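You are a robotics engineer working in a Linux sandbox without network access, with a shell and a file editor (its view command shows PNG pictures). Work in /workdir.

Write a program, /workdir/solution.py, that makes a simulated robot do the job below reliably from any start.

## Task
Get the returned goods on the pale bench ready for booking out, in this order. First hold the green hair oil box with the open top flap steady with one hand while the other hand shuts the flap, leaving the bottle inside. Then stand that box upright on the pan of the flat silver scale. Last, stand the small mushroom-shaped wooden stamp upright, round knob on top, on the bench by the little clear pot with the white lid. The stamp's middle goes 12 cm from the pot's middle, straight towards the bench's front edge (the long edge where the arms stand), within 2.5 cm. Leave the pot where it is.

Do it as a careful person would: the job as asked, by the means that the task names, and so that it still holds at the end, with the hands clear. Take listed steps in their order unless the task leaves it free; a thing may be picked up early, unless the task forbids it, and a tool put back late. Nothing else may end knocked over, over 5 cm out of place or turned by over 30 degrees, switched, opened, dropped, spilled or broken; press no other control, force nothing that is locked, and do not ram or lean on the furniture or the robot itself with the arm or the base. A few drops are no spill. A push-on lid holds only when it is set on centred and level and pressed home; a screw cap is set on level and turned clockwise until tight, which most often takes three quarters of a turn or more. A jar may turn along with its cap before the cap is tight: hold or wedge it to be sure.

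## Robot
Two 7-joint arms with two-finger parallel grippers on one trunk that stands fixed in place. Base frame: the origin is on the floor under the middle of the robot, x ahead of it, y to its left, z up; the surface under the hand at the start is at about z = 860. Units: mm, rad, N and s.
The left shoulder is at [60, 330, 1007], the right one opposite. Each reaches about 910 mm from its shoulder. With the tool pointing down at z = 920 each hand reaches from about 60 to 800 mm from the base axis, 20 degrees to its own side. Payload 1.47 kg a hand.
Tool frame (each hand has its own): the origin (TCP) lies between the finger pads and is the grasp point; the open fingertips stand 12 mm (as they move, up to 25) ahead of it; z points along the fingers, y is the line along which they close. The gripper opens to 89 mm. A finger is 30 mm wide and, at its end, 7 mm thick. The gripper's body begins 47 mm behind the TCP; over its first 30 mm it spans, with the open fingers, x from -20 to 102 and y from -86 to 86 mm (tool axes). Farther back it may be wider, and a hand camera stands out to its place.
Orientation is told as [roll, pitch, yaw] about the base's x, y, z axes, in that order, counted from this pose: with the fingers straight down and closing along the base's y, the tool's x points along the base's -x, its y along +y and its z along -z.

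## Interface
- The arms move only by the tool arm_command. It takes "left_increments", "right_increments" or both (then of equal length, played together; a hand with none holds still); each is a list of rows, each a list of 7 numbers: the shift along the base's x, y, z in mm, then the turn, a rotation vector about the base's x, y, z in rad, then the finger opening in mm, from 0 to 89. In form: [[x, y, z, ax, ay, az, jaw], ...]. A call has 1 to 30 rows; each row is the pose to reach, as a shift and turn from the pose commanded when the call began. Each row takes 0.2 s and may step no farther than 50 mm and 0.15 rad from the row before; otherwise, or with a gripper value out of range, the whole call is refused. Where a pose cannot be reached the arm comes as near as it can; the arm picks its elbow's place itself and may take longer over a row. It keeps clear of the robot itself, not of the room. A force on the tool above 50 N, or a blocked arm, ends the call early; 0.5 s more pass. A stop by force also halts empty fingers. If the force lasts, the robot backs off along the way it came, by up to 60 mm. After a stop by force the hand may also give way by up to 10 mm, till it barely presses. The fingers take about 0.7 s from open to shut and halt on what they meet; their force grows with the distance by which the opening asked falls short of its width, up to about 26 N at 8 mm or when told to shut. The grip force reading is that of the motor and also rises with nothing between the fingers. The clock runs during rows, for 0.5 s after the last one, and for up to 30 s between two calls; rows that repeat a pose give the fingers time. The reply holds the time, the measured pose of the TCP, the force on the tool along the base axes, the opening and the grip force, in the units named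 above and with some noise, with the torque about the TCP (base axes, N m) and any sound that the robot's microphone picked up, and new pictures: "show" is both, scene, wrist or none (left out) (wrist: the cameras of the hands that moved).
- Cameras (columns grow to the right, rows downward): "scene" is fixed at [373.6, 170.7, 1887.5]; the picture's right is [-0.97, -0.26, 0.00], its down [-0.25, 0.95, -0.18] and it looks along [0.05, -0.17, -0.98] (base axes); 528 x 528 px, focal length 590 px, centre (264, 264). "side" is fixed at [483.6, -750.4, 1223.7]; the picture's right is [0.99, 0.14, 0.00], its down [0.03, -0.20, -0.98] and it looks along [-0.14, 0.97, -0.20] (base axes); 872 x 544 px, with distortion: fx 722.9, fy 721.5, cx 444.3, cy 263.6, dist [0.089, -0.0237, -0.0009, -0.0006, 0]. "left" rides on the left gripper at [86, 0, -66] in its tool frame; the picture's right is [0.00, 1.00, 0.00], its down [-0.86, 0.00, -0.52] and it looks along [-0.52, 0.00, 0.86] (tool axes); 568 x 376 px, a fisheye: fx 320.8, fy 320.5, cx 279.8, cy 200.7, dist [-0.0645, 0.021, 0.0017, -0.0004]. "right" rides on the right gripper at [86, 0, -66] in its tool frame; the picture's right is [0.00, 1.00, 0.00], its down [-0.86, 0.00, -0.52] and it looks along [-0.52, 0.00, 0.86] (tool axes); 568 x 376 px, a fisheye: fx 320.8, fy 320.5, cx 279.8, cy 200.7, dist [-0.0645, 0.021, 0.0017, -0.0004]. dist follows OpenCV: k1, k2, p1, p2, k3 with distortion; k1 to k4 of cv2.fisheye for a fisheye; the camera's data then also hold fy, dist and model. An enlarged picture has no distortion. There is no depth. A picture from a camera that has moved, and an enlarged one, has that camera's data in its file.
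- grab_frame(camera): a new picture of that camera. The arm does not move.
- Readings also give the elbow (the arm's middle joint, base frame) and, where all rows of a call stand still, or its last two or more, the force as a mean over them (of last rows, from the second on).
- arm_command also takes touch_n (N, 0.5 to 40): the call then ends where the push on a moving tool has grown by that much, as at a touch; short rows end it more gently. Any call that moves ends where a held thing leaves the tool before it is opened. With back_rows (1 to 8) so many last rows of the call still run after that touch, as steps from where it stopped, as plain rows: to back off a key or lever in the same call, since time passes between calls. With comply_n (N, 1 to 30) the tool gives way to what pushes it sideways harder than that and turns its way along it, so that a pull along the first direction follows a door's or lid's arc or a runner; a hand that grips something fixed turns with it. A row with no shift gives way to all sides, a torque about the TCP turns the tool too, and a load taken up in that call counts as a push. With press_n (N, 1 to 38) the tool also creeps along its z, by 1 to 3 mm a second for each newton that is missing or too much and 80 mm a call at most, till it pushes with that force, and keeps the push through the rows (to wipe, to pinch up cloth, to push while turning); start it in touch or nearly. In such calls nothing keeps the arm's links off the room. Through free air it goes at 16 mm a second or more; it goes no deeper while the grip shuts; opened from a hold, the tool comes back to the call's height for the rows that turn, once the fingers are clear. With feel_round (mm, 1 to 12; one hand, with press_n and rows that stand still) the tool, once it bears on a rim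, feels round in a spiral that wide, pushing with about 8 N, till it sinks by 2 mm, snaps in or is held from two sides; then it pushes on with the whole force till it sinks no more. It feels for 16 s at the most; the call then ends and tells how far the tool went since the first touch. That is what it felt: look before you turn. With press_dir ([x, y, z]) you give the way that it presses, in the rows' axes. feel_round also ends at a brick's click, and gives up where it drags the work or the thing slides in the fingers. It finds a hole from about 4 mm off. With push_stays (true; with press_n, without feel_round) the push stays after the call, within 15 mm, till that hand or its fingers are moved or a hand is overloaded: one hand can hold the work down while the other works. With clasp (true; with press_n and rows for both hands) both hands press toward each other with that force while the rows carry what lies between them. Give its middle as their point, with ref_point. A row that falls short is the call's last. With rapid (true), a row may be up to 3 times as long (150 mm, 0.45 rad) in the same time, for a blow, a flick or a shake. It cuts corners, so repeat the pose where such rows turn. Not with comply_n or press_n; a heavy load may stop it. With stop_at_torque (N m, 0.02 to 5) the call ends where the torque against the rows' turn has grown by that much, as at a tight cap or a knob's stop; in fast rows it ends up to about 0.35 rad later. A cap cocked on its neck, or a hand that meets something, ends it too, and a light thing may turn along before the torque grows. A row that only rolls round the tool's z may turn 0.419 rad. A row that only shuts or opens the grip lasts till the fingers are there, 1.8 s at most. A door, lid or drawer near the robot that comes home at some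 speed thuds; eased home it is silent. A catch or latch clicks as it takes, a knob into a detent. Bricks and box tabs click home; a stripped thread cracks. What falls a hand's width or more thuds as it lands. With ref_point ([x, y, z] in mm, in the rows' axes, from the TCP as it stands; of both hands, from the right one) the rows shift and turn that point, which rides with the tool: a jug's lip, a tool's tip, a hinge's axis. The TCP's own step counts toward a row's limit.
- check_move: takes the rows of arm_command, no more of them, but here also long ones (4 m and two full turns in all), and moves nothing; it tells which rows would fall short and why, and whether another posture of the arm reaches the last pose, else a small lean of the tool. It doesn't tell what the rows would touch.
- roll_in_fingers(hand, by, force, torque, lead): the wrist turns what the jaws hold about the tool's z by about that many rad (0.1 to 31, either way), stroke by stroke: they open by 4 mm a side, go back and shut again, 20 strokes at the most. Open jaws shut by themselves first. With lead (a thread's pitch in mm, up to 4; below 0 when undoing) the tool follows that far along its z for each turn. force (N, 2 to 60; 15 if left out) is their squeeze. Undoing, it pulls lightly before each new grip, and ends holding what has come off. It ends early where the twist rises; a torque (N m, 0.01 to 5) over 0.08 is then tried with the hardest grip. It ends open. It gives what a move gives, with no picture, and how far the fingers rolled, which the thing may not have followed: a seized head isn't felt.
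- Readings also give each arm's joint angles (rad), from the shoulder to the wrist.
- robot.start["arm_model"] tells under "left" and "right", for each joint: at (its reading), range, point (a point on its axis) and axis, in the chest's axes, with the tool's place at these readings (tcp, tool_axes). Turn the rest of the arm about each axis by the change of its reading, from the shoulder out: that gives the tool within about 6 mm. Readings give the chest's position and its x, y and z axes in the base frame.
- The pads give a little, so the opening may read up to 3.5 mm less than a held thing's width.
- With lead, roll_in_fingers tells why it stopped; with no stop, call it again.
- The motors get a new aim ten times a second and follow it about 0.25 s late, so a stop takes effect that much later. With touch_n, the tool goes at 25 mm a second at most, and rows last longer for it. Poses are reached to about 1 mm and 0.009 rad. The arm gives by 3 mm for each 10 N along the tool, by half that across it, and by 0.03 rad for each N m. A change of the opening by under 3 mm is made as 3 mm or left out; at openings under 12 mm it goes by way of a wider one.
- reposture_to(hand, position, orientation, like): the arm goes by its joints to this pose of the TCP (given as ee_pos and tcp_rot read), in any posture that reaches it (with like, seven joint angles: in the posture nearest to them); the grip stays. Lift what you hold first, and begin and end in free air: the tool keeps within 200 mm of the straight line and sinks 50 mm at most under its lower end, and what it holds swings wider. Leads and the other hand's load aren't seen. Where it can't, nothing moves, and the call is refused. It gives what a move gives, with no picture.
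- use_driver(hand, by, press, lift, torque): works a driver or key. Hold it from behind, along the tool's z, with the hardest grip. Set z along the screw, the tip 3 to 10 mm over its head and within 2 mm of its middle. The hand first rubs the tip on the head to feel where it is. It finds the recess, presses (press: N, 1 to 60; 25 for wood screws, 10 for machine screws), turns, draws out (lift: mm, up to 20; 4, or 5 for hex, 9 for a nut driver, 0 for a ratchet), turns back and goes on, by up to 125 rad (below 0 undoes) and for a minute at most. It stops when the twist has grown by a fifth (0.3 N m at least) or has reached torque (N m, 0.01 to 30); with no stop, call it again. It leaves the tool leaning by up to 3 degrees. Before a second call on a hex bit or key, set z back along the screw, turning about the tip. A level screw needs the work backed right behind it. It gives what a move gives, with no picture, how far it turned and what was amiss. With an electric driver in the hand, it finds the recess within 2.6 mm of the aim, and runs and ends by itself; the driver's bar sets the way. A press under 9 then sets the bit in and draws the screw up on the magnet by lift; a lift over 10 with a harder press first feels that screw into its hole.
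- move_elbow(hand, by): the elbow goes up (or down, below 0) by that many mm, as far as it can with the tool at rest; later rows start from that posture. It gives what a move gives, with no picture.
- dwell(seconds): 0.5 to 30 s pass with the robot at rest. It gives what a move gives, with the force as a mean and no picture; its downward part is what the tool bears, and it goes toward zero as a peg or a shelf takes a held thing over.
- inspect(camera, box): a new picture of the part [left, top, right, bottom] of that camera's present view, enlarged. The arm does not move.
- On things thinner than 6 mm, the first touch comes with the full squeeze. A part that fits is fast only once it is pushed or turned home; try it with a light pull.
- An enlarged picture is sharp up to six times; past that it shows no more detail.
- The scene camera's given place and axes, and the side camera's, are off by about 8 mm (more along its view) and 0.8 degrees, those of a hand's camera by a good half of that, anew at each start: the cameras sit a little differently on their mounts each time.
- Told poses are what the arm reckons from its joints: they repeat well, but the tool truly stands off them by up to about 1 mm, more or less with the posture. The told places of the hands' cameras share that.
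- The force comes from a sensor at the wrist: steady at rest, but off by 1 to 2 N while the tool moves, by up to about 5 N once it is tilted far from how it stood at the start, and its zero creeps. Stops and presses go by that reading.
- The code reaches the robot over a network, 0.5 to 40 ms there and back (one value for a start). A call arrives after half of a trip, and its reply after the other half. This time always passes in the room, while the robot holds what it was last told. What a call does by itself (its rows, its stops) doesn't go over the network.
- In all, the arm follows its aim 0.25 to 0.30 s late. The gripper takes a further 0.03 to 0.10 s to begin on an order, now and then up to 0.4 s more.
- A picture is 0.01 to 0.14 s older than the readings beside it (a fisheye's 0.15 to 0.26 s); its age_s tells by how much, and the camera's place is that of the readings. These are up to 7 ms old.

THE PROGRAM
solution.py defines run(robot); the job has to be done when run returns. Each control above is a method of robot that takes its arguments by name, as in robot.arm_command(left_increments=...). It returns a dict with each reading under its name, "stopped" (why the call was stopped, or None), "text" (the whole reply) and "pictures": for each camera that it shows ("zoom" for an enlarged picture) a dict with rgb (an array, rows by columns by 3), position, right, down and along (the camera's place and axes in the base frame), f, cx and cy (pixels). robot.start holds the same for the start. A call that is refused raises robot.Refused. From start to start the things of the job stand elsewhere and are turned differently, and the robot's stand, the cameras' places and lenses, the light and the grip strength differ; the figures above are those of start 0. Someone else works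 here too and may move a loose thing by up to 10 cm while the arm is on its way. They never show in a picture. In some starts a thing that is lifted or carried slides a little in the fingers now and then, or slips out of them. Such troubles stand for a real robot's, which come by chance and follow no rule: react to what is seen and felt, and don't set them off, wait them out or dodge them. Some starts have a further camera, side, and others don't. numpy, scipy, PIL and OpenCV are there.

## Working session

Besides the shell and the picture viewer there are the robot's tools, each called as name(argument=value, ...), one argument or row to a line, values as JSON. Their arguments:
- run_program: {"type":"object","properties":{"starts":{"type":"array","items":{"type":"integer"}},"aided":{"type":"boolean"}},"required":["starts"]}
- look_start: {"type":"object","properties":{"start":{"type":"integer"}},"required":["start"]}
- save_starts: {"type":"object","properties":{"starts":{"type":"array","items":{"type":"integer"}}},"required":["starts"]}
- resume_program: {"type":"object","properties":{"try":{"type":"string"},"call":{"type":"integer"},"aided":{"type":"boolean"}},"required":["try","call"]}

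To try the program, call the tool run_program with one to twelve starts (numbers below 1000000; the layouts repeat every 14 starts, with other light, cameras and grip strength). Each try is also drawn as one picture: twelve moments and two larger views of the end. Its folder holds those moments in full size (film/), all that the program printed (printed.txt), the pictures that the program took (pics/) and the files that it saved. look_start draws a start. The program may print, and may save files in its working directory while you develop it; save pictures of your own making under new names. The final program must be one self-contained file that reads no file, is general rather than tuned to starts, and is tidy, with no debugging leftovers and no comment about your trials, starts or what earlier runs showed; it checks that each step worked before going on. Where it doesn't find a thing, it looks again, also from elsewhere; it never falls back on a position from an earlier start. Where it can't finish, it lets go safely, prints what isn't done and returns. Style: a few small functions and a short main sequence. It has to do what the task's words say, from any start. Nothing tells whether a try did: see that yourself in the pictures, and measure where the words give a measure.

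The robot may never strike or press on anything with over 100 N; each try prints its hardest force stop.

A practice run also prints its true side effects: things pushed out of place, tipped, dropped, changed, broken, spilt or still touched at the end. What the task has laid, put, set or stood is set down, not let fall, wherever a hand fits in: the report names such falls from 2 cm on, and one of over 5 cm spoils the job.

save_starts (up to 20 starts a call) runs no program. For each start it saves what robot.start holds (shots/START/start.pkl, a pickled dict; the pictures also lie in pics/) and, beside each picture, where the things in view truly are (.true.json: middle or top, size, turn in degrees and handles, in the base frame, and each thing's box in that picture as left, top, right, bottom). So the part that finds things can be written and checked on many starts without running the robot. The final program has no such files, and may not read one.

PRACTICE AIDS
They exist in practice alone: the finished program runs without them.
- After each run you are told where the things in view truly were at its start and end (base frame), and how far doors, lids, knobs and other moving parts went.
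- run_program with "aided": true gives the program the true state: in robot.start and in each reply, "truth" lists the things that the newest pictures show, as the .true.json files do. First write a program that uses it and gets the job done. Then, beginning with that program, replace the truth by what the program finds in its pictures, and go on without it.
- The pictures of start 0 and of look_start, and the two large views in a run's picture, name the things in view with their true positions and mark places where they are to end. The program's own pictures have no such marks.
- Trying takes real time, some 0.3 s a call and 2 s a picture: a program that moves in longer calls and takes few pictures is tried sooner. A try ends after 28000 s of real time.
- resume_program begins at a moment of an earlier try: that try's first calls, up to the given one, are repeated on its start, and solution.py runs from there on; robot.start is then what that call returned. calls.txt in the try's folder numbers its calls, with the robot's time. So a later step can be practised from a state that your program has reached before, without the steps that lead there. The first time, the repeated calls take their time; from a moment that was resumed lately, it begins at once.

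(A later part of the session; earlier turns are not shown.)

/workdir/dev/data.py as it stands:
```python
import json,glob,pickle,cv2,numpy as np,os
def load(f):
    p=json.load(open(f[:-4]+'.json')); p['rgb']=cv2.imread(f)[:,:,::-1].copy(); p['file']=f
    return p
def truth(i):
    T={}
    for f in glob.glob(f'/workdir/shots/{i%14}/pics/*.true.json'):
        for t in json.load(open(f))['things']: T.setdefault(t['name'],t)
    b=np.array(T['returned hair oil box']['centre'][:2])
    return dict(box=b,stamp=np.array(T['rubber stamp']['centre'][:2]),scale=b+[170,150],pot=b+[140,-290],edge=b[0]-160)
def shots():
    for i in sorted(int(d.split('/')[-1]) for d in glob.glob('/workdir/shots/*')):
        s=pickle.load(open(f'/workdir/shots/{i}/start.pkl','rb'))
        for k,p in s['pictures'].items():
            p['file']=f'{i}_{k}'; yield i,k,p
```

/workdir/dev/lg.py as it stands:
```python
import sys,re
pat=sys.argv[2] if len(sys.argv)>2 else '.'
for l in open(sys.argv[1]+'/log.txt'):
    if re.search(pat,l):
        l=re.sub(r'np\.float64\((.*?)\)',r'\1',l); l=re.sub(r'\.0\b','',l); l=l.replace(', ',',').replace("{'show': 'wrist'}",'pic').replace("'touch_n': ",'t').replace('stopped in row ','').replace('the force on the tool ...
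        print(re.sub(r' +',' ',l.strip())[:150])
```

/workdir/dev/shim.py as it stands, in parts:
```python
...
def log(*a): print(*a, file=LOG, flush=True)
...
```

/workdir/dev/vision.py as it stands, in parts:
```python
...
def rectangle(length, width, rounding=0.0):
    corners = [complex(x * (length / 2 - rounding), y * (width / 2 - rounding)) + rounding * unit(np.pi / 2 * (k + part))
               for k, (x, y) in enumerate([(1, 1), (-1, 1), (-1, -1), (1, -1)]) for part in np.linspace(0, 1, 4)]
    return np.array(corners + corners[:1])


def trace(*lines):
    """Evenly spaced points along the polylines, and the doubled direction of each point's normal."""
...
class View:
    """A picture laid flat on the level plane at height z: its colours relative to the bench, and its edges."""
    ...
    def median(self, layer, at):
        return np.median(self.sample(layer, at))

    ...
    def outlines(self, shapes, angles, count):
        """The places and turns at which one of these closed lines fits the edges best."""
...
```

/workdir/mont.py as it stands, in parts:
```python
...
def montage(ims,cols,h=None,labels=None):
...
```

run_program(
  starts=[200,202,204,206,208,210,211,212,213,215],
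  aided=true,
)

```text
start 200: the program ran to its end; ended at 231 s after 143 calls; force stops 0; side effects: none; picture: runs/018_start200/film.png
truly, at the start (base frame, mm): returned hair oil box middle [460.0, 100.0, 936.0], turned 0.0 degrees; hair oil box flap middle [460.0, 126.0, 1037.0], turned to 100.0 degrees (shut 0.0, open 160.0); check scale pan top [648.0, 250.0, 878.0], turned -90.0 degrees; rubber stamp middle [675.0, 71.0, 899.0], turned -90.0 degrees; bench front strip top [420.0, -50.0, 860.0], turned -90.0 degrees; hair oil flask middle [460.0, 100.0, 933.0], turned 0.0 degrees; check scale tare button middle [544.0, 195.0, 879.0], slid to -0.0 (shut 0.0, open 2.0)
truly, at the end (base frame, mm): returned hair oil box middle [650.0, 248.0, 954.0], turned -25.0 degrees; hair oil box flap middle [649.0, 246.0, 1030.0], turned to -0.0 degrees (shut 0.0, open 160.0); check scale pan top [648.0, 250.0, 878.0], turned -90.0 degrees; rubber stamp middle [479.0, -192.0, 899.0], turned -87.0 degrees; bench front strip top [420.0, -50.0, 860.0], turned -90.0 degrees; check scale tare button middle [544.0, 195.0, 879.0], slid to -0.0 (shut 0.0, open 2.0); hair oil flask middle [650.0, 248.0, 951.0], turned -26.0 degrees; sample pot lid middle [600.0, -190.0, 897.0], turned -90.0 degrees; sample pot middle [600.0, -190.0, 880.0], turned -90.0 degrees; return slip card middle [490.0, 500.0, 860.0], turned -90.0 degrees; check scale middle [630.0, 250.0, 869.0], turned -90.0 degrees
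truly, parts that move: hair oil box flap turns from 0 (shut) to 160 (open) degrees: 100 at the start, -0 to 100 on the way, -0 at the end; check scale tare button slides from 0 (shut) to 2 (open) mm: -0 at the start, -0 to -0 on the way, -0 at the end; copper brown shampoo bottle pump slides from 0 (shut) to 8 (open) mm: -0 at the start, -0 to -0 on the way, -0 at the end; slate blue tester bottle pump slides from 0 (shut) to 8 (open) mm: -0 at the start, -0 to -0 on the way, -0 at the end; green print key slides from 0 (shut) to 4 (open) mm: -0 at the start, -0 to -0 on the way, -0 at the end; ticket station power switch turns from -8 (shut) to 8 (open) degrees: 8 at the start, 8 to 8 on the way, 8 at the end; ticket roll lid turns from 0 (shut) to 105 (open) degrees: -0 at the start, -0 to -0 on the way, -0 at the end
shut_ weigh place Done.

start 202: the program ran to its end; ended at 225 s after 145 calls; force stops 0; side effects: none; picture: runs/018_start202/film.png
truly, at the start (base frame, mm): returned hair oil box middle [410.0, 50.0, 936.0], turned 0.0 degrees; hair oil box flap middle [410.0, 76.0, 1037.0], turned to 100.0 degrees (shut 0.0, open 160.0); check scale pan top [598.0, 200.0, 878.0], turned -90.0 degrees; rubber stamp middle [614.0, -3.0, 899.0], turned -90.0 degrees; bench front strip top [370.0, -100.0, 860.0], turned -90.0 degrees; hair oil flask middle [410.0, 50.0, 933.0], turned 0.0 degrees; sample pot lid middle [550.0, -240.0, 897.0], turned -90.0 degrees; sample pot middle [550.0, -240.0, 880.0], turned -90.0 degrees
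truly, at the end (base frame, mm): returned hair oil box middle [601.0, 196.0, 954.0], turned -24.0 degrees; hair oil box flap middle [600.0, 194.0, 1030.0], turned to -0.0 degrees (shut 0.0, open 160.0); check scale pan top [598.0, 200.0, 878.0], turned -90.0 degrees; rubber stamp middle [430.0, -242.0, 899.0], turned -90.0 degrees; bench front strip top [370.0, -100.0, 860.0], turned -90.0 degrees; sample pot lid middle [550.0, -240.0, 897.0], turned -90.0 degrees; hair oil flask middle [601.0, 195.0, 951.0], turned -23.0 degrees; check scale tare button middle [494.0, 145.0, 879.0], slid to -0.0 (shut 0.0, open 2.0); sample pot middle [550.0, -240.0, 880.0], turned -90.0 degrees; return slip card middle [440.0, 450.0, 860.0], turned -90.0 degrees; check scale middle [580.0, 200.0, 869.0], turned -90.0 degrees; old yellow offer ticket middle [580.0, 370.0, 860.0], turned -102.0 degrees
truly, parts that move: hair oil box flap turns from 0 (shut) to 160 (open) degrees: 100 at the start, -0 to 100 on the way, -0 at the end; check scale tare button slides from 0 (shut) to 2 (open) mm: -0 at the start, -0 to -0 on the way, -0 at the end; copper brown shampoo bottle pump slides from 0 (shut) to 8 (open) mm: -0 at the start, -0 to -0 on the way, -0 at the end; slate blue tester bottle pump slides from 0 (shut) to 8 (open) mm: -0 at the start, -0 to -0 on the way, -0 at the end; green print key slides from 0 (shut) to 4 (open) mm: -0 at the start, -0 to -0 on the way, -0 at the end; ticket station power switch turns from -8 (shut) to 8 (open) degrees: 8 at the start, 8 to 8 on the way, 8 at the end; ticket roll lid turns from 0 (shut) to 105 (open) degrees: -0 at the start, -0 to -0 on the way, -0 at the end
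shut_ weigh place Done.

start 204: the program ran to its end; ended at 228 s after 143 calls; force stops 0; side effects: none; picture: runs/018_start204/film.png
truly, at the start (base frame, mm): returned hair oil box middle [460.0, 150.0, 936.0], turned 0.0 degrees; hair oil box flap middle [460.0, 176.0, 1037.0], turned to 100.0 degrees (shut 0.0, open 160.0); check scale pan top [648.0, 300.0, 878.0], turned -90.0 degrees; rubber stamp middle [712.0, 79.0, 899.0], turned -90.0 degrees; bench front strip top [420.0, 0.0, 860.0], turned -90.0 degrees; hair oil flask middle [460.0, 150.0, 933.0], turned 0.0 degrees; sample pot lid middle [600.0, -140.0, 897.0], turned -90.0 degrees; check scale tare button middle [544.0, 245.0, 879.0], slid to -0.0 (shut 0.0, open 2.0); sample pot middle [600.0, -140.0, 880.0], turned -90.0 degrees
truly, at the end (base frame, mm): returned hair oil box middle [647.0, 299.0, 954.0], turned -25.0 degrees; hair oil box flap middle [647.0, 297.0, 1030.0], turned to -0.0 degrees (shut 0.0, open 160.0); check scale pan top [648.0, 300.0, 878.0], turned -90.0 degrees; rubber stamp middle [480.0, -137.0, 899.0], turned -90.0 degrees; bench front strip top [420.0, 0.0, 860.0], turned -90.0 degrees; check scale tare button middle [544.0, 245.0, 879.0], slid to -0.0 (shut 0.0, open 2.0); hair oil flask middle [647.0, 299.0, 951.0], turned -25.0 degrees; sample pot lid middle [600.0, -140.0, 897.0], turned -90.0 degrees; check scale middle [630.0, 300.0, 869.0], turned -90.0 degrees; sample pot middle [600.0, -140.0, 880.0], turned -90.0 degrees; return slip card middle [490.0, 550.0, 860.0], turned -90.0 degrees
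truly, parts that move: hair oil box flap turns from 0 (shut) to 160 (open) degrees: 100 at the start, -0 to 100 on the way, -0 at the end; check scale tare button slides from 0 (shut) to 2 (open) mm: -0 at the start, -0 to -0 on the way, -0 at the end; slate blue tester bottle pump slides from 0 (shut) to 8 (open) mm: -0 at the start, -0 to -0 on the way, -0 at the end; copper brown shampoo bottle pump slides from 0 (shut) to 8 (open) mm: -0 at the start, -0 to -0 on the way, -0 at the end; green print key slides from 0 (shut) to 4 (open) mm: -0 at the start, -0 to -0 on the way, -0 at the end; ticket station power switch turns from -8 (shut) to 8 (open) degrees: 8 at the start, 8 to 8 on the way, 8 at the end; ticket roll lid turns from 0 (shut) to 105 (open) degrees: -0 at the start, -0 to -0 on the way, -0 at the end
shut_ weigh place Done.

start 206: the program ran to its end; ended at 232 s after 143 calls; force stops 0; side effects: none; picture: runs/018_start206/film.png
truly, at the start (base frame, mm): returned hair oil box middle [410.0, 150.0, 936.0], turned 0.0 degrees; hair oil box flap middle [410.0, 176.0, 1037.0], turned to 100.0 degrees (shut 0.0, open 160.0); check scale pan top [598.0, 300.0, 878.0], turned -90.0 degrees; rubber stamp middle [703.0, 107.0, 899.0], turned -90.0 degrees; bench front strip top [370.0, 0.0, 860.0], turned -90.0 degrees; hair oil flask middle [410.0, 150.0, 933.0], turned 0.0 degrees; sample pot lid middle [550.0, -140.0, 897.0], turned -90.0 degrees; sample pot middle [550.0, -140.0, 880.0], turned -90.0 degrees; check scale tare button middle [494.0, 245.0, 879.0], slid to -0.0 (shut 0.0, open 2.0)
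truly, at the end (base frame, mm): returned hair oil box middle [602.0, 302.0, 954.0], turned -25.0 degrees; hair oil box flap middle [602.0, 300.0, 1030.0], turned to -0.0 degrees (shut 0.0, open 160.0); check scale pan top [598.0, 300.0, 878.0], turned -90.0 degrees; rubber stamp middle [427.0, -140.0, 899.0], turned -91.0 degrees; bench front strip top [370.0, 0.0, 860.0], turned -90.0 degrees; check scale tare button middle [494.0, 245.0, 879.0], slid to -0.0 (shut 0.0, open 2.0); hair oil flask middle [602.0, 303.0, 951.0], turned -25.0 degrees; sample pot lid middle [550.0, -140.0, 897.0], turned -90.0 degrees; check scale middle [580.0, 300.0, 869.0], turned -90.0 degrees; sample pot middle [550.0, -140.0, 880.0], turned -90.0 degrees; return slip card middle [440.0, 550.0, 860.0], turned -90.0 degrees; orange conditioner tube middle [660.0, -489.0, 963.0], turned -90.0 degrees; old yellow offer ticket middle [580.0, 470.0, 860.0], turned -102.0 degrees
truly, parts that move: hair oil box flap turns from 0 (shut) to 160 (open) degrees: 100 at the start, -0 to 100 on the way, -0 at the end; check scale tare button slides from 0 (shut) to 2 (open) mm: -0 at the start, -0 to -0 on the way, -0 at the end; copper brown shampoo bottle pump slides from 0 (shut) to 8 (open) mm: -0 at the start, -0 to -0 on the way, -0 at the end; slate blue tester bottle pump slides from 0 (shut) to 8 (open) mm: -0 at the start, -0 to -0 on the way, -0 at the end; green print key slides from 0 (shut) to 4 (open) mm: -0 at the start, -0 to -0 on the way, -0 at the end; ticket station power switch turns from -8 (shut) to 8 (open) degrees: 8 at the start, 8 to 8 on the way, 8 at the end; ticket roll lid turns from 0 (shut) to 105 (open) degrees: -0 at the start, -0 to -0 on the way, -0 at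 the end
shut_ weigh place Done.

start 208: the program ran to its end; ended at 406 s after 218 calls; force stops 0; side effects: none; picture: runs/018_start208/film.png
truly, at the start (base frame, mm): returned hair oil box middle [460.0, 100.0, 936.0], turned 0.0 degrees; hair oil box flap middle [460.0, 126.0, 1037.0], turned to 100.0 degrees (shut 0.0, open 160.0); check scale pan top [648.0, 250.0, 878.0], turned -90.0 degrees; rubber stamp middle [715.0, 109.0, 899.0], turned -90.0 degrees; bench front strip top [420.0, -50.0, 860.0], turned -90.0 degrees; hair oil flask middle [460.0, 100.0, 933.0], turned 0.0 degrees; check scale tare button middle [544.0, 195.0, 879.0], slid to -0.0 (shut 0.0, open 2.0)
truly, at the end (base frame, mm): returned hair oil box middle [652.0, 244.0, 954.0], turned -19.0 degrees; hair oil box flap middle [652.0, 242.0, 1030.0], turned to -0.0 degrees (shut 0.0, open 160.0); check scale pan top [648.0, 250.0, 878.0], turned -90.0 degrees; rubber stamp middle [715.0, 109.0, 899.0], turned -90.0 degrees; bench front strip top [420.0, -50.0, 860.0], turned -90.0 degrees; check scale tare button middle [544.0, 195.0, 879.0], slid to -0.0 (shut 0.0, open 2.0); hair oil flask middle [651.0, 242.0, 951.0], turned -15.0 degrees; sample pot lid middle [600.0, -190.0, 897.0], turned -90.0 degrees; sample pot middle [600.0, -190.0, 880.0], turned -90.0 degrees; return slip card middle [490.0, 500.0, 860.0], turned -90.0 degrees; check scale middle [630.0, 250.0, 869.0], turned -90.0 degrees
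truly, parts that move: hair oil box flap turns from 0 (shut) to 160 (open) degrees: 100 at the start, -0 to 100 on the way, -0 at the end; check scale tare button slides from 0 (shut) to 2 (open) mm: -0 at the start, -0 to -0 on the way, -0 at the end; copper brown shampoo bottle pump slides from 0 (shut) to 8 (open) mm: -0 at the start, -0 to -0 on the way, -0 at the end; slate blue tester bottle pump slides from 0 (shut) to 8 (open) mm: -0 at the start, -0 to -0 on the way, -0 at the end; green print key slides from 0 (shut) to 4 (open) mm: -0 at the start, -0 to -0 on the way, -0 at the end; ticket roll lid turns from 0 (shut) to 105 (open) degrees: -0 at the start, -0 to -0 on the way, -0 at the end; ticket station power switch turns from -8 (shut) to 8 (open) degrees: 8 at the start, 8 to 8 on the way, 8 at the end
shut_ weigh Trouble: the box was not found.
Trouble: the box was not found.
Trouble: the box was not found.
Not done: standing the stamp by the pot.

start 210: the program ran to its end; ended at 249 s after 174 calls; force stops 0; side effects: none; picture: runs/018_start210/film.png
truly, at the start (base frame, mm): returned hair oil box middle [410.0, 100.0, 936.0], turned 0.0 degrees; hair oil box flap middle [410.0, 126.0, 1037.0], turned to 100.0 degrees (shut 0.0, open 160.0); check scale pan top [598.0, 250.0, 878.0], turned -90.0 degrees; rubber stamp middle [664.0, 35.0, 899.0], turned -90.0 degrees; bench front strip top [370.0, -50.0, 860.0], turned -90.0 degrees; hair oil flask middle [410.0, 100.0, 933.0], turned 0.0 degrees; sample pot lid middle [550.0, -190.0, 897.0], turned -90.0 degrees; check scale tare button middle [494.0, 195.0, 879.0], slid to -0.0 (shut 0.0, open 2.0); sample pot middle [550.0, -190.0, 880.0], turned -90.0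 degrees; check scale middle [580.0, 250.0, 869.0], turned -90.0 degrees; return slip card middle [440.0, 500.0, 860.0], turned -90.0 degrees
truly, at the end (base frame, mm): returned hair oil box middle [597.0, 257.0, 954.0], turned -24.0 degrees; hair oil box flap middle [596.0, 255.0, 1030.0], turned to -0.0 degrees (shut 0.0, open 160.0); check scale pan top [598.0, 250.0, 878.0], turned -90.0 degrees; rubber stamp middle [432.0, -191.0, 899.0], turned -39.0 degrees; bench front strip top [370.0, -50.0, 860.0], turned -90.0 degrees; hair oil flask middle [597.0, 258.0, 951.0], turned -23.0 degrees; check scale tare button middle [494.0, 195.0, 879.0], slid to -0.0 (shut 0.0, open 2.0); sample pot lid middle [550.0, -190.0, 897.0], turned -90.0 degrees; sample pot middle [550.0, -190.0, 880.0], turned -90.0 degrees; check scale middle [580.0, 250.0, 869.0], turned -90.0 degrees; return slip card middle [440.0, 500.0, 860.0], turned -90.0 degrees; old yellow offer ticket middle [580.0, 420.0, 860.0], turned -102.0 degrees
truly, parts that move: hair oil box flap turns from 0 (shut) to 160 (open) degrees: 100 at the start, -0 to 100 on the way, -0 at the end; check scale tare button slides from 0 (shut) to 2 (open) mm: -0 at the start, -0 to -0 on the way, -0 at the end; slate blue tester bottle pump slides from 0 (shut) to 8 (open) mm: -0 at the start, -0 to -0 on the way, -0 at the end; copper brown shampoo bottle pump slides from 0 (shut) to 8 (open) mm: -0 at the start, -0 to -0 on the way, -0 at the end; green print key slides from 0 (shut) to 4 (open) mm: -0 at the start, -0 to -0 on the way, -0 at the end; ticket station power switch turns from -8 (shut) to 8 (open) degrees: 8 at the start, 8 to 8 on the way, 8 at the end; ticket roll lid turns from 0 (shut)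 to 105 (open) degrees: -0 at the start, -0 to -0 on the way, -0 at the end
shut_ weigh place! place Done.

start 211: the program ran to its end; ended at 236 s after 149 calls; force stops 0; side effects: none; picture: runs/018_start211/film.png
truly, at the start (base frame, mm): returned hair oil box middle [460.0, 100.0, 936.0], turned 0.0 degrees; hair oil box flap middle [460.0, 126.0, 1037.0], turned to 100.0 degrees (shut 0.0, open 160.0); check scale pan top [648.0, 250.0, 878.0], turned -90.0 degrees; rubber stamp middle [625.0, 116.0, 899.0], turned -90.0 degrees; bench front strip top [420.0, -50.0, 860.0], turned -90.0 degrees; hair oil flask middle [460.0, 100.0, 933.0], turned 0.0 degrees
truly, at the end (base frame, mm): returned hair oil box middle [646.0, 242.0, 954.0], turned -97.0 degrees; hair oil box flap middle [644.0, 242.0, 1030.0], turned to -0.0 degrees (shut 0.0, open 160.0); check scale pan top [648.0, 250.0, 878.0], turned -90.0 degrees; rubber stamp middle [481.0, -192.0, 899.0], turned -90.0 degrees; bench front strip top [420.0, -50.0, 860.0], turned -90.0 degrees; check scale tare button middle [544.0, 195.0, 879.0], slid to -0.0 (shut 0.0, open 2.0); hair oil flask middle [645.0, 243.0, 951.0], turned -94.0 degrees; sample pot lid middle [600.0, -190.0, 897.0], turned -90.0 degrees; sample pot middle [600.0, -190.0, 880.0], turned -90.0 degrees; return slip card middle [490.0, 500.0, 860.0], turned -90.0 degrees; check scale middle [630.0, 250.0, 869.0], turned -90.0 degrees
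truly, parts that move: hair oil box flap turns from 0 (shut) to 160 (open) degrees: 100 at the start, -0 to 100 on the way, -0 at the end; check scale tare button slides from 0 (shut) to 2 (open) mm: -0 at the start, -0 to -0 on the way, -0 at the end; slate blue tester bottle pump slides from 0 (shut) to 8 (open) mm: -0 at the start, -0 to -0 on the way, -0 at the end; copper brown shampoo bottle pump slides from 0 (shut) to 8 (open) mm: -0 at the start, -0 to -0 on the way, -0 at the end; green print key slides from 0 (shut) to 4 (open) mm: -0 at the start, -0 to -0 on the way, -0 at the end; ticket station power switch turns from -8 (shut) to 8 (open) degrees: 8 at the start, 8 to 8 on the way, 8 at the end; ticket roll lid turns from 0 (shut) to 105 (open) degrees: -0 at the start, -0 to -0 on the way, -0 at the end
shut_ weigh place Done.

start 212: the program ran to its end; ended at 244 s after 153 calls; force stops 0; side effects: none; picture: runs/018_start212/film.png
truly, at the start (base frame, mm): returned hair oil box middle [460.0, 100.0, 936.0], turned 0.0 degrees; hair oil box flap middle [460.0, 126.0, 1037.0], turned to 100.0 degrees (shut 0.0, open 160.0); check scale pan top [648.0, 250.0, 878.0], turned -90.0 degrees; rubber stamp middle [733.0, 8.0, 899.0], turned -90.0 degrees; bench front strip top [420.0, -50.0, 860.0], turned -90.0 degrees; hair oil flask middle [460.0, 100.0, 933.0], turned 0.0 degrees; sample pot lid middle [600.0, -190.0, 897.0], turned -90.0 degrees; check scale tare button middle [544.0, 195.0, 879.0], slid to -0.0 (shut 0.0, open 2.0); sample pot middle [600.0, -190.0, 880.0], turned -90.0 degrees; check scale middle [630.0, 250.0, 869.0], turned -90.0 degrees
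truly, at the end (base frame, mm): returned hair oil box middle [653.0, 245.0, 954.0], turned -28.0 degrees; hair oil box flap middle [652.0, 244.0, 1030.0], turned to -0.0 degrees (shut 0.0, open 160.0); check scale pan top [648.0, 250.0, 878.0], turned -90.0 degrees; rubber stamp middle [480.0, -193.0, 899.0], turned -90.0 degrees; bench front strip top [420.0, -50.0, 860.0], turned -90.0 degrees; check scale tare button middle [544.0, 195.0, 879.0], slid to -0.0 (shut 0.0, open 2.0); hair oil flask middle [651.0, 244.0, 951.0], turned -32.0 degrees; sample pot lid middle [600.0, -190.0, 897.0], turned -90.0 degrees; sample pot middle [600.0, -190.0, 880.0], turned -90.0 degrees; return slip card middle [490.0, 500.0, 860.0], turned -90.0 degrees; check scale middle [630.0, 250.0, 869.0], turned -90.0 degrees
truly, parts that move: hair oil box flap turns from 0 (shut) to 160 (open) degrees: 100 at the start, -0 to 100 on the way, -0 at the end; check scale tare button slides from 0 (shut) to 2 (open) mm: -0 at the start, -0 to -0 on the way, -0 at the end; copper brown shampoo bottle pump slides from 0 (shut) to 8 (open) mm: -0 at the start, -0 to -0 on the way, -0 at the end; slate blue tester bottle pump slides from 0 (shut) to 8 (open) mm: -0 at the start, -0 to -0 on the way, -0 at the end; green print key slides from 0 (shut) to 4 (open) mm: -0 at the start, -0 to -0 on the way, -0 at the end; ticket station power switch turns from -8 (shut) to 8 (open) degrees: 8 at the start, 8 to 8 on the way, 8 at the end; ticket roll lid turns from 0 (shut) to 105 (open) degrees: -0 at the start, -0 to -0 on the way, -0 at the end
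shut_ weigh place Done.

start 213: the program ran to its end; ended at 228 s after 146 calls; force stops 0; side effects: none; picture: runs/018_start213/film.png
truly, at the start (base frame, mm): returned hair oil box middle [410.0, 100.0, 936.0], turned 0.0 degrees; hair oil box flap middle [410.0, 126.0, 1037.0], turned to 100.0 degrees (shut 0.0, open 160.0); check scale pan top [598.0, 250.0, 878.0], turned -90.0 degrees; rubber stamp middle [614.0, 77.0, 899.0], turned -90.0 degrees; bench front strip top [370.0, -50.0, 860.0], turned -90.0 degrees; hair oil flask middle [410.0, 100.0, 933.0], turned 0.0 degrees; sample pot lid middle [550.0, -190.0, 897.0], turned -90.0 degrees; sample pot middle [550.0, -190.0, 880.0], turned -90.0 degrees; check scale tare button middle [494.0, 195.0, 879.0], slid to -0.0 (shut 0.0, open 2.0)
truly, at the end (base frame, mm): returned hair oil box middle [596.0, 245.0, 954.0], turned -24.0 degrees; hair oil box flap middle [595.0, 243.0, 1030.0], turned to -0.0 degrees (shut 0.0, open 160.0); check scale pan top [598.0, 250.0, 878.0], turned -90.0 degrees; rubber stamp middle [433.0, -192.0, 899.0], turned -91.0 degrees; bench front strip top [370.0, -50.0, 860.0], turned -90.0 degrees; hair oil flask middle [597.0, 244.0, 951.0], turned -24.0 degrees; check scale tare button middle [494.0, 195.0, 879.0], slid to -0.0 (shut 0.0, open 2.0); sample pot lid middle [550.0, -190.0, 897.0], turned -90.0 degrees; sample pot middle [550.0, -190.0, 880.0], turned -90.0 degrees; check scale middle [580.0, 250.0, 869.0], turned -90.0 degrees; return slip card middle [440.0, 500.0, 860.0], turned -90.0 degrees; old yellow offer ticket middle [580.0, 420.0, 860.0], turned -102.0 degrees
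truly, parts that move: hair oil box flap turns from 0 (shut) to 160 (open) degrees: 100 at the start, -0 to 100 on the way, -0 at the end; check scale tare button slides from 0 (shut) to 2 (open) mm: -0 at the start, -0 to -0 on the way, -0 at the end; copper brown shampoo bottle pump slides from 0 (shut) to 8 (open) mm: -0 at the start, -0 to -0 on the way, -0 at the end; slate blue tester bottle pump slides from 0 (shut) to 8 (open) mm: -0 at the start, -0 to -0 on the way, -0 at the end; green print key slides from 0 (shut) to 4 (open) mm: -0 at the start, -0 to -0 on the way, -0 at the end; ticket station power switch turns from -8 (shut) to 8 (open) degrees: 8 at the start, 8 to 8 on the way, 8 at the end; ticket roll lid turns from 0 (shut) to 105 (open) degrees: -0 at the start, -0 to -0 on the way, -0 at the end
shut_ weigh place Done.

start 215: the program ran to its end; ended at 233 s after 143 calls; force stops 0; side effects: none; picture: runs/018_start215/film.png
truly, at the start (base frame, mm): returned hair oil box middle [460.0, 100.0, 936.0], turned 0.0 degrees; hair oil box flap middle [460.0, 126.0, 1037.0], turned to 100.0 degrees (shut 0.0, open 160.0); check scale pan top [648.0, 250.0, 878.0], turned -90.0 degrees; rubber stamp middle [729.0, 99.0, 899.0], turned -90.0 degrees; bench front strip top [420.0, -50.0, 860.0], turned -90.0 degrees; hair oil flask middle [460.0, 100.0, 933.0], turned 0.0 degrees; sample pot lid middle [600.0, -190.0, 897.0], turned -90.0 degrees; sample pot middle [600.0, -190.0, 880.0], turned -90.0 degrees; check scale tare button middle [544.0, 195.0, 879.0], slid to -0.0 (shut 0.0, open 2.0)
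truly, at the end (base frame, mm): returned hair oil box middle [649.0, 253.0, 954.0], turned -25.0 degrees; hair oil box flap middle [649.0, 251.0, 1030.0], turned to -0.0 degrees (shut 0.0, open 160.0); check scale pan top [648.0, 250.0, 878.0], turned -90.0 degrees; rubber stamp middle [481.0, -191.0, 899.0], turned -90.0 degrees; bench front strip top [420.0, -50.0, 860.0], turned -90.0 degrees; check scale tare button middle [544.0, 195.0, 879.0], slid to -0.0 (shut 0.0, open 2.0); sample pot lid middle [600.0, -190.0, 897.0], turned -90.0 degrees; sample pot middle [600.0, -190.0, 880.0], turned -90.0 degrees; return slip card middle [490.0, 500.0, 860.0], turned -90.0 degrees; check scale middle [630.0, 250.0, 869.0], turned -90.0 degrees
truly, parts that move: hair oil box flap turns from 0 (shut) to 160 (open) degrees: 100 at the start, -0 to 100 on the way, -0 at the end; check scale tare button slides from 0 (shut) to 2 (open) mm: -0 at the start, -0 to -0 on the way, -0 at the end; slate blue tester bottle pump slides from 0 (shut) to 8 (open) mm: -0 at the start, -0 to -0 on the way, -0 at the end; copper brown shampoo bottle pump slides from 0 (shut) to 8 (open) mm: -0 at the start, -0 to -0 on the way, -0 at the end; green print key slides from 0 (shut) to 4 (open) mm: -0 at the start, -0 to -0 on the way, -0 at the end; ticket roll lid turns from 0 (shut) to 105 (open) degrees: -0 at the start, -0 to -0 on the way, -0 at the end; ticket station power switch turns from -8 (shut) to 8 (open) degrees: 8 at the start, 8 to 8 on the way, 8 at the end
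shut_ weigh place Done.
```

```bash
cd /workdir && python3 dev/lg.py runs/018_start208 'SEE find_box|STEP|STOP' | head -24; ls runs/018_start208/pics | grep png | head -40 | tr '\n' ' '; cat mont.py; python3 dev/lg.py runs/018_start210 2>/dev/null| awk '/STEP place/{f=1} f{print}' | grep -v pic | cut -c1-135 | sed -n '9,22p'
```

```text
SEE find_box r 400 cam [683,138,1866] ('0.90',464,98,3,'open',860)
SEE find_box r 130 cam [465,97,1221] ('0.84',460,96,-3,'open',860)
STEP shut_flap
SEE find_box r 50 cam [460,96,1221] ('0.82',460,96,-3,'open',860)
SEE find_box r 50 cam [460,96,1221] ('0.83',460,96,-3,'open',860)
SEE find_box r 50 cam [460,96,1221] ('0.84',460,96,-3,'open',860)
l 68.8 [459.58,88.01,1029.5,-0.05,0] j 0 at [459.3,88.5,1037.4] F [-0.2,0.4,1.1] w 0 20 {t6} STOP 16 (left hand): force; the thud
STEP end shut_flap True
SEE find_box r 130 cam [462,96,1221] ('0.72',460,96,-180,'shut',860)
STEP weigh_box
SEE find_box r 50 cam [548,96,1186] ('0.85',462,96,177,'shut',860)
SEE find_box r 50 cam [547,96,1173] ('0.86',462,96,177,'shut',860)
SEE find_box r 50 cam [548,96,1113] ('0.73',464,96,-3,'shut',860)
l 157 [652,244,976,-0.33,0] j 39 at [652.7,243.6,1005.2] F [0.5,-0.1,-1.7] w 44 14.5 {t3} STOP 11 (left hand): force; the
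STEP end weigh_box True
SEE find_box r 130 cam [652,244,1222] None
SEE find_box r 400 cam [683,138,1866] None
SEE find_box r 400 cam [390,282,1301] None
SEE find_box r 400 cam [390,-282,1300] None
SEE find_box r 400 cam [599,250,1303] ('0.77',654,240,-18,'shut',878)
SEE find_box r 130 cam [654,240,1222] None
SEE find_box r 400 cam [601,-151,1301] ('0.58',638,142,-102,'shut',860)
SEE find_box r 130 cam [639,142,1221] ('0.48',654,242,162,'shut',860)
SEE find_box r 130 cam [655,242,1221] None
000_left.png 000_right.png 000_scene.png 000_side.png 005_scene.png 006_scene.png 009_right.png 011_scene.png 014_right.png 017_scene.png 020_left.png 023_scene.png 027_left.png 035_left.png 037_left.png 040_left.png 058_right.png 061_right.png 067_left.png 070_left.png 073_left.png 075_left.png 077_left.png 127_right.png 131_right.png 135_left.png 139_left.png 141_scene.png 142_left.png 143_right.png 147_left.png 151_left.png 155_right.png 160_left.png 163_left.png 168_left.png 171_left.png 176_right.png 179_right.png 183_left.png import sys,cv2,numpy as np
def montage(ims,cols,h=None,labels=None):
    if h: ims=[cv2.resize(i,(int(i.shape[1]*h/i.shape[0]),h),interpolation=cv2.INTER_AREA if i.shape[0]>h else cv2.INTER_CUBIC) for i in ims]
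    ims=[i.copy() for i in ims]
    if labels:
        for i,l in zip(ims,labels): cv2.putText(i,str(l),(4,16),0,0.55,(0,0,255),2)
    rows=[]
    for j in range(0,len(ims),cols):
        r=ims[j:j+cols];H=max(i.shape[0] for i in r)
        rows.append(np.hstack([np.pad(i,((0,H-i.shape[0]),(0,2),(0,0))) for i in r]))
    W=max(r.shape[1] for r in rows)
    return np.vstack([np.pad(r,((0,2),(0,W-r.shape[1]),(0,0))) for r in rows])
if __name__=='__main__':
    out,cols,h=sys.argv[1],int(sys.argv[2]),int(sys.argv[3])
    fs=sys.argv[4:]
    cv2.imwrite(out,montage([cv2.imread(f) for f in fs],cols,h,[f.split('/')[-1][:-4] for f in fs]))
l 173.9 [667.63,35.29,918,-0.45,0.55] j 26 at [667.6,36,918.3] F [0.37,0.63,-0.02] w 30.7 17.9
* rubber stamp ([665,37,899],-90,0,None)
l 183.1 [434,-190,932,-0.45,0.55] j 26 at [525.4,-88.5,932.4] F [0.2,0.7,-0.1] w 25.9 0 {t4} STOP 12 (left hand): the held thing left t
* rubber stamp ([503,-70,899],-37,0,None)
l 184.6 [525.4,-88.5,890,-0.45,0.55] j 26 at [526,-88.8,927.6] F [0.4,0.6,0] w 25.9 0.1 {t3} STOP 5 (left hand): force; the c
* rubber stamp ([500,-70,899],-37,0,None)
l 185.8 [526,-88.8,927.6,-0.45,0.55] j 30 at [526.1,-88.8,928.4] F [0.2,0.7,-0.1] w 30.1 0
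l 186.7 [526,-88.8,927.6,-0.45,0.55] j 55 at [525.7,-88.9,928.2] F [0.39,0.5,-0.01] w 54.7 0
l 189.3 [431.94,-43.18,1120,-0.45,0.55] j 55 at [430.9,-42.9,1121] F [0.2,0.3,0.1] w 54.7 0.1
STEP end place_stamp False
l 192.4 [350,290,1200,-0.2,0.55] j 89 at [349.9,290.2,1200.5] F [0.3,0.3,-0.1] w 89 0.1
r 194.1 [516.16,-200.72,1120,0.28,0.55] j 89 at [516.6,-200.2,1120.4] F [-0.6,-1.9,0.3] w 89 0.2
SEE find_pot r 130 cam [554,-189,1222] ('0.82',554,-190,0,None,860)
r 196 [490.49,-106.61,1120,0.48,0.55] j 89 at [490.3,-106.6,1119.4] F [0.1,-1.3,-0.1] w 89 0
```

```bash
cd /workdir && python3 - <<'E'
import cv2,sys
sys.path.insert(0,'.')
from mont import montage
d='runs/018_start208/pics/'
ims=[cv2.imread(d+f)[100:300,160:400] for f in ('139_left.png','147_left.png','151_left.png')]
cv2.imwrite('v/a.png',montage(ims,3,400))
E
```

```text
(no output)
```

View /workdir/v/a.png

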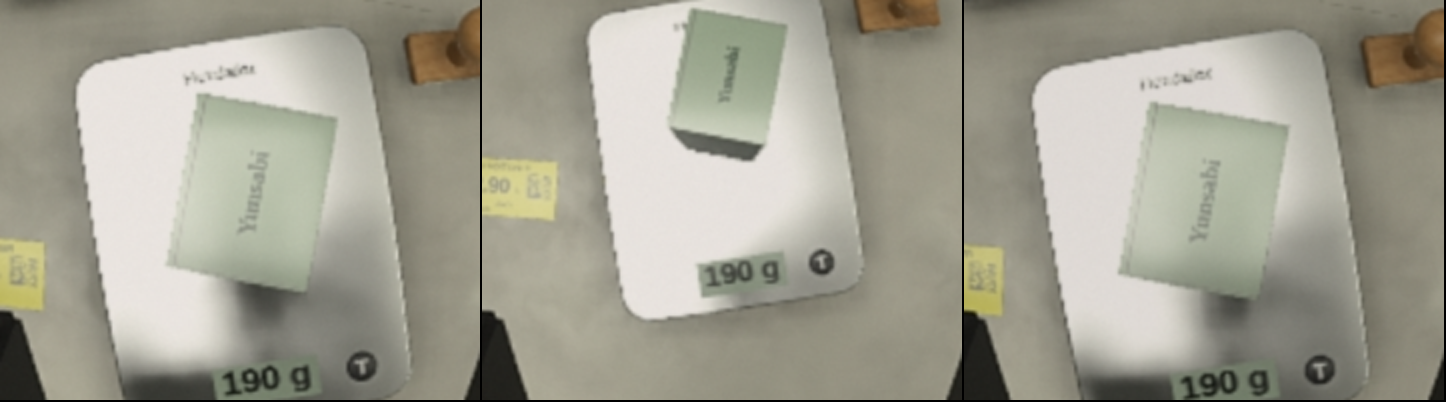

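```bash
cd /workdir && ls runs/018_start208/pics | sed -n '1,14p' | tr '\n' ' '; cat > /tmp/g.py <<'E'
import sys,re,glob; sys.path[:0]=['/workdir/dev']
from data import *; from vision import *
for d in sorted(glob.glob('/workdir/runs/01[478]_*')):
    out=[]
    for f in sorted(glob.glob(d+'/pics/*_left.png')):
        p=load(f); 
        if abs(p['position'][2]-1221)>4 or p['along'][2]>-0.99: continue
        c=complex(*p['position'][:2])
        for floor in (860,878):
            v=View(p,floor+152,c,70)
            o=v.outlines([rectangle(56-l,45-l) for l in (0,3)],range(-90,90,3),1)
            if o and o[0].score>0.62 and abs(o[0].at-c)<20:
                b=o[0]; ins=b.at+b.turn*trace(rectangle(47,36))[0]
                if v.median(v.light,ins)>-0.7:
                    out.append('%.2f:g%.3f gr%.3f l%.2f'%(b.score,v.median(v.greenness,ins),v.median(v.green-v.red,ins),v.median(v.light,ins))); break
    print(d[-3:],' | '.join(out[:3]))
E
python3 /tmp/g.py
```

```text
000_left.json 000_left.png 000_right.json 000_right.png 000_scene.json 000_scene.png 000_side.json 000_side.png 005_scene.json 005_scene.png 006_scene.json 006_scene.png 009_right.json 009_right.png 110 0.77:g0.066 gr0.086 l-0.01 | 0.73:g0.036 gr0.062 l0.08 | 0.73:g0.039 gr0.063 l0.09
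121 0.77:g0.061 gr0.080 l-0.04 | 0.75:g0.056 gr0.078 l0.01
135 0.70:g0.051 gr0.076 l0.03 | 0.65:g0.064 gr0.086 l0.01 | 0.64:g0.048 gr0.073 l0.00
141 0.69:g0.022 gr0.010 l-0.54 | 0.69:g0.024 gr0.008 l-0.60 | 0.68:g0.029 gr0.013 l-0.63
143 0.78:g0.062 gr0.083 l0.04 | 0.68:g0.049 gr0.069 l0.01 | 0.77:g0.039 gr0.069 l0.07
147 0.65:g0.034 gr0.004 l-0.50 | 0.72:g0.033 gr0.006 l-0.65 | 0.73:g0.025 gr0.003 l-0.69
151 0.70:g0.024 gr0.009 l-0.58 | 0.69:g0.021 gr0.006 l-0.62 | 0.69:g0.022 gr0.007 l-0.62
153 0.67:g0.025 gr0.009 l-0.62 | 0.74:g0.052 gr0.075 l0.03 | 0.64:g0.062 gr0.083 l0.03
200 0.64:g0.064 gr0.085 l-0.05
202 0.76:g0.045 gr0.063 l0.03 | 0.66:g0.045 gr0.069 l0.02 | 0.70:g0.046 gr0.069 l0.03
204 0.76:g0.047 gr0.068 l-0.04 | 0.71:g0.064 gr0.086 l-0.02 | 0.66:g0.045 gr0.070 l-0.02
206 0.64:g0.015 gr0.001 l-0.57 | 0.65:g0.019 gr0.000 l-0.59 | 0.64:g0.018 gr-0.002 l-0.60
208 0.63:g0.028 gr0.003 l-0.54 | 0.63:g0.028 gr0.001 l-0.54 | 0.63:g0.030 gr-0.005 l-0.57
210 0.63:g0.033 gr0.011 l-0.59 | 0.63:g0.029 gr0.013 l-0.61 | 0.62:g0.030 gr0.012 l-0.63
211 0.66:g0.018 gr0.002 l-0.50 | 0.65:g0.017 gr-0.002 l-0.50 | 0.65:g0.023 gr-0.004 l-0.53
212 0.74:g0.071 gr0.090 l-0.07 | 0.70:g0.075 gr0.093 l-0.09 | 0.69:g0.079 gr0.095 l-0.10
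213 0.66:g0.023 gr-0.000 l-0.53 | 0.69:g0.022 gr0.003 l-0.64 | 0.69:g0.021 gr0.002 l-0.63
215 0.66:g0.027 gr0.008 l-0.62 | 0.66:g0.026 gr0.005 l-0.62 | 0.65:g0.021 gr0.005 l-0.61
```

```bash
cd /workdir && cat > dev/slides.py <<'E'
import sys,re,glob,ast
for d in sys.argv[1:]:
    step=None; z=None; out=[]; held=False; last=None
    for l in open(d+'/log.txt'):
        l=re.sub(r'np\.float64\((.*?)\)',r'\1',l)
        if l.startswith('STEP'): step=l.split()[1]
        m=re.match(r'[lr] ([\d.]+) .* j (\d+) at (\[.*?\])',l)
        if m: t=float(m[1]); held=m[2]=='39'; z=ast.literal_eval(m[3])
        m=re.match(r'\s+\* returned hair oil box \((\[.*?\]), (\S+), (\S+),',l)
        if m and step=='weigh_box' and held:
            c=ast.literal_eval(m[1]); s=z[2]-c[2]-51
            if last is None or abs(s-last)>2.5: out.append('t%.0f z%.0f slide %.0f tilt %s'%(t,z[2],s,m[3])); last=s
    print(d[-6:],' | '.join(out))
E
python3 dev/slides.py runs/014_* runs/017_* runs/018_*; grep -h "STOP" runs/01[78]_*/log.txt | grep -o "STOP.*" | sed 's/row [0-9]*//' | cut -c1-150 | sort | uniq -c
```

```text
art110 t113 z987 slide 0 tilt 0
art121 t110 z987 slide 0 tilt 1
art135 t114 z987 slide -0 tilt 0
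art141 t113 z987 slide -0 tilt 0
art143 t107 z987 slide 0 tilt 0 | t109 z1003 slide 12 tilt 0 | t122 z1021 slide 17 tilt 0 | t176 z987 slide -0 tilt 0 | t203 z1008 slide 3 tilt 0
art147 t110 z987 slide 0 tilt 1
art151 t118 z988 slide 0 tilt 0
art153 t109 z988 slide 0 tilt 0
art200 t110 z986 slide -0 tilt 1
art202 t105 z987 slide -0 tilt 1
art204 t113 z1003 slide 0 tilt 0
art206 t111 z986 slide -1 tilt 1
art208 t112 z987 slide 0 tilt 0
art210 t104 z987 slide -0 tilt 0 | t105 z1003 slide 5 tilt 1 | t136 z1020 slide 10 tilt 1
art211 t109 z988 slide 1 tilt 0
art212 t112 z987 slide 0 tilt 0 | t114 z1004 slide 17 tilt 1 | t120 z987 slide -0 tilt 1
art213 t109 z987 slide -0 tilt 0
art215 t112 z987 slide 0 tilt 0
     20 STOP stopped in  (left hand): the force on the tool changed by as much as was asked; the  
     16 STOP stopped in  (left hand): the force on the tool changed by as much as was asked; the  thud
      5 STOP stopped in  (left hand): the force on the tool changed by as much as was asked; the c 
      1 STOP stopped in  (left hand): the held thing left the tool; the commanded pose is now the 
      2 STOP stopped in  (right hand): the force on the tool changed by as much as was asked; the 
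      7 STOP stopped in  (right hand): the force on the tool changed by as much as was asked; the  
      1 STOP stopped in  (right hand): the held thing left the tool; the commanded pose is now the 
```

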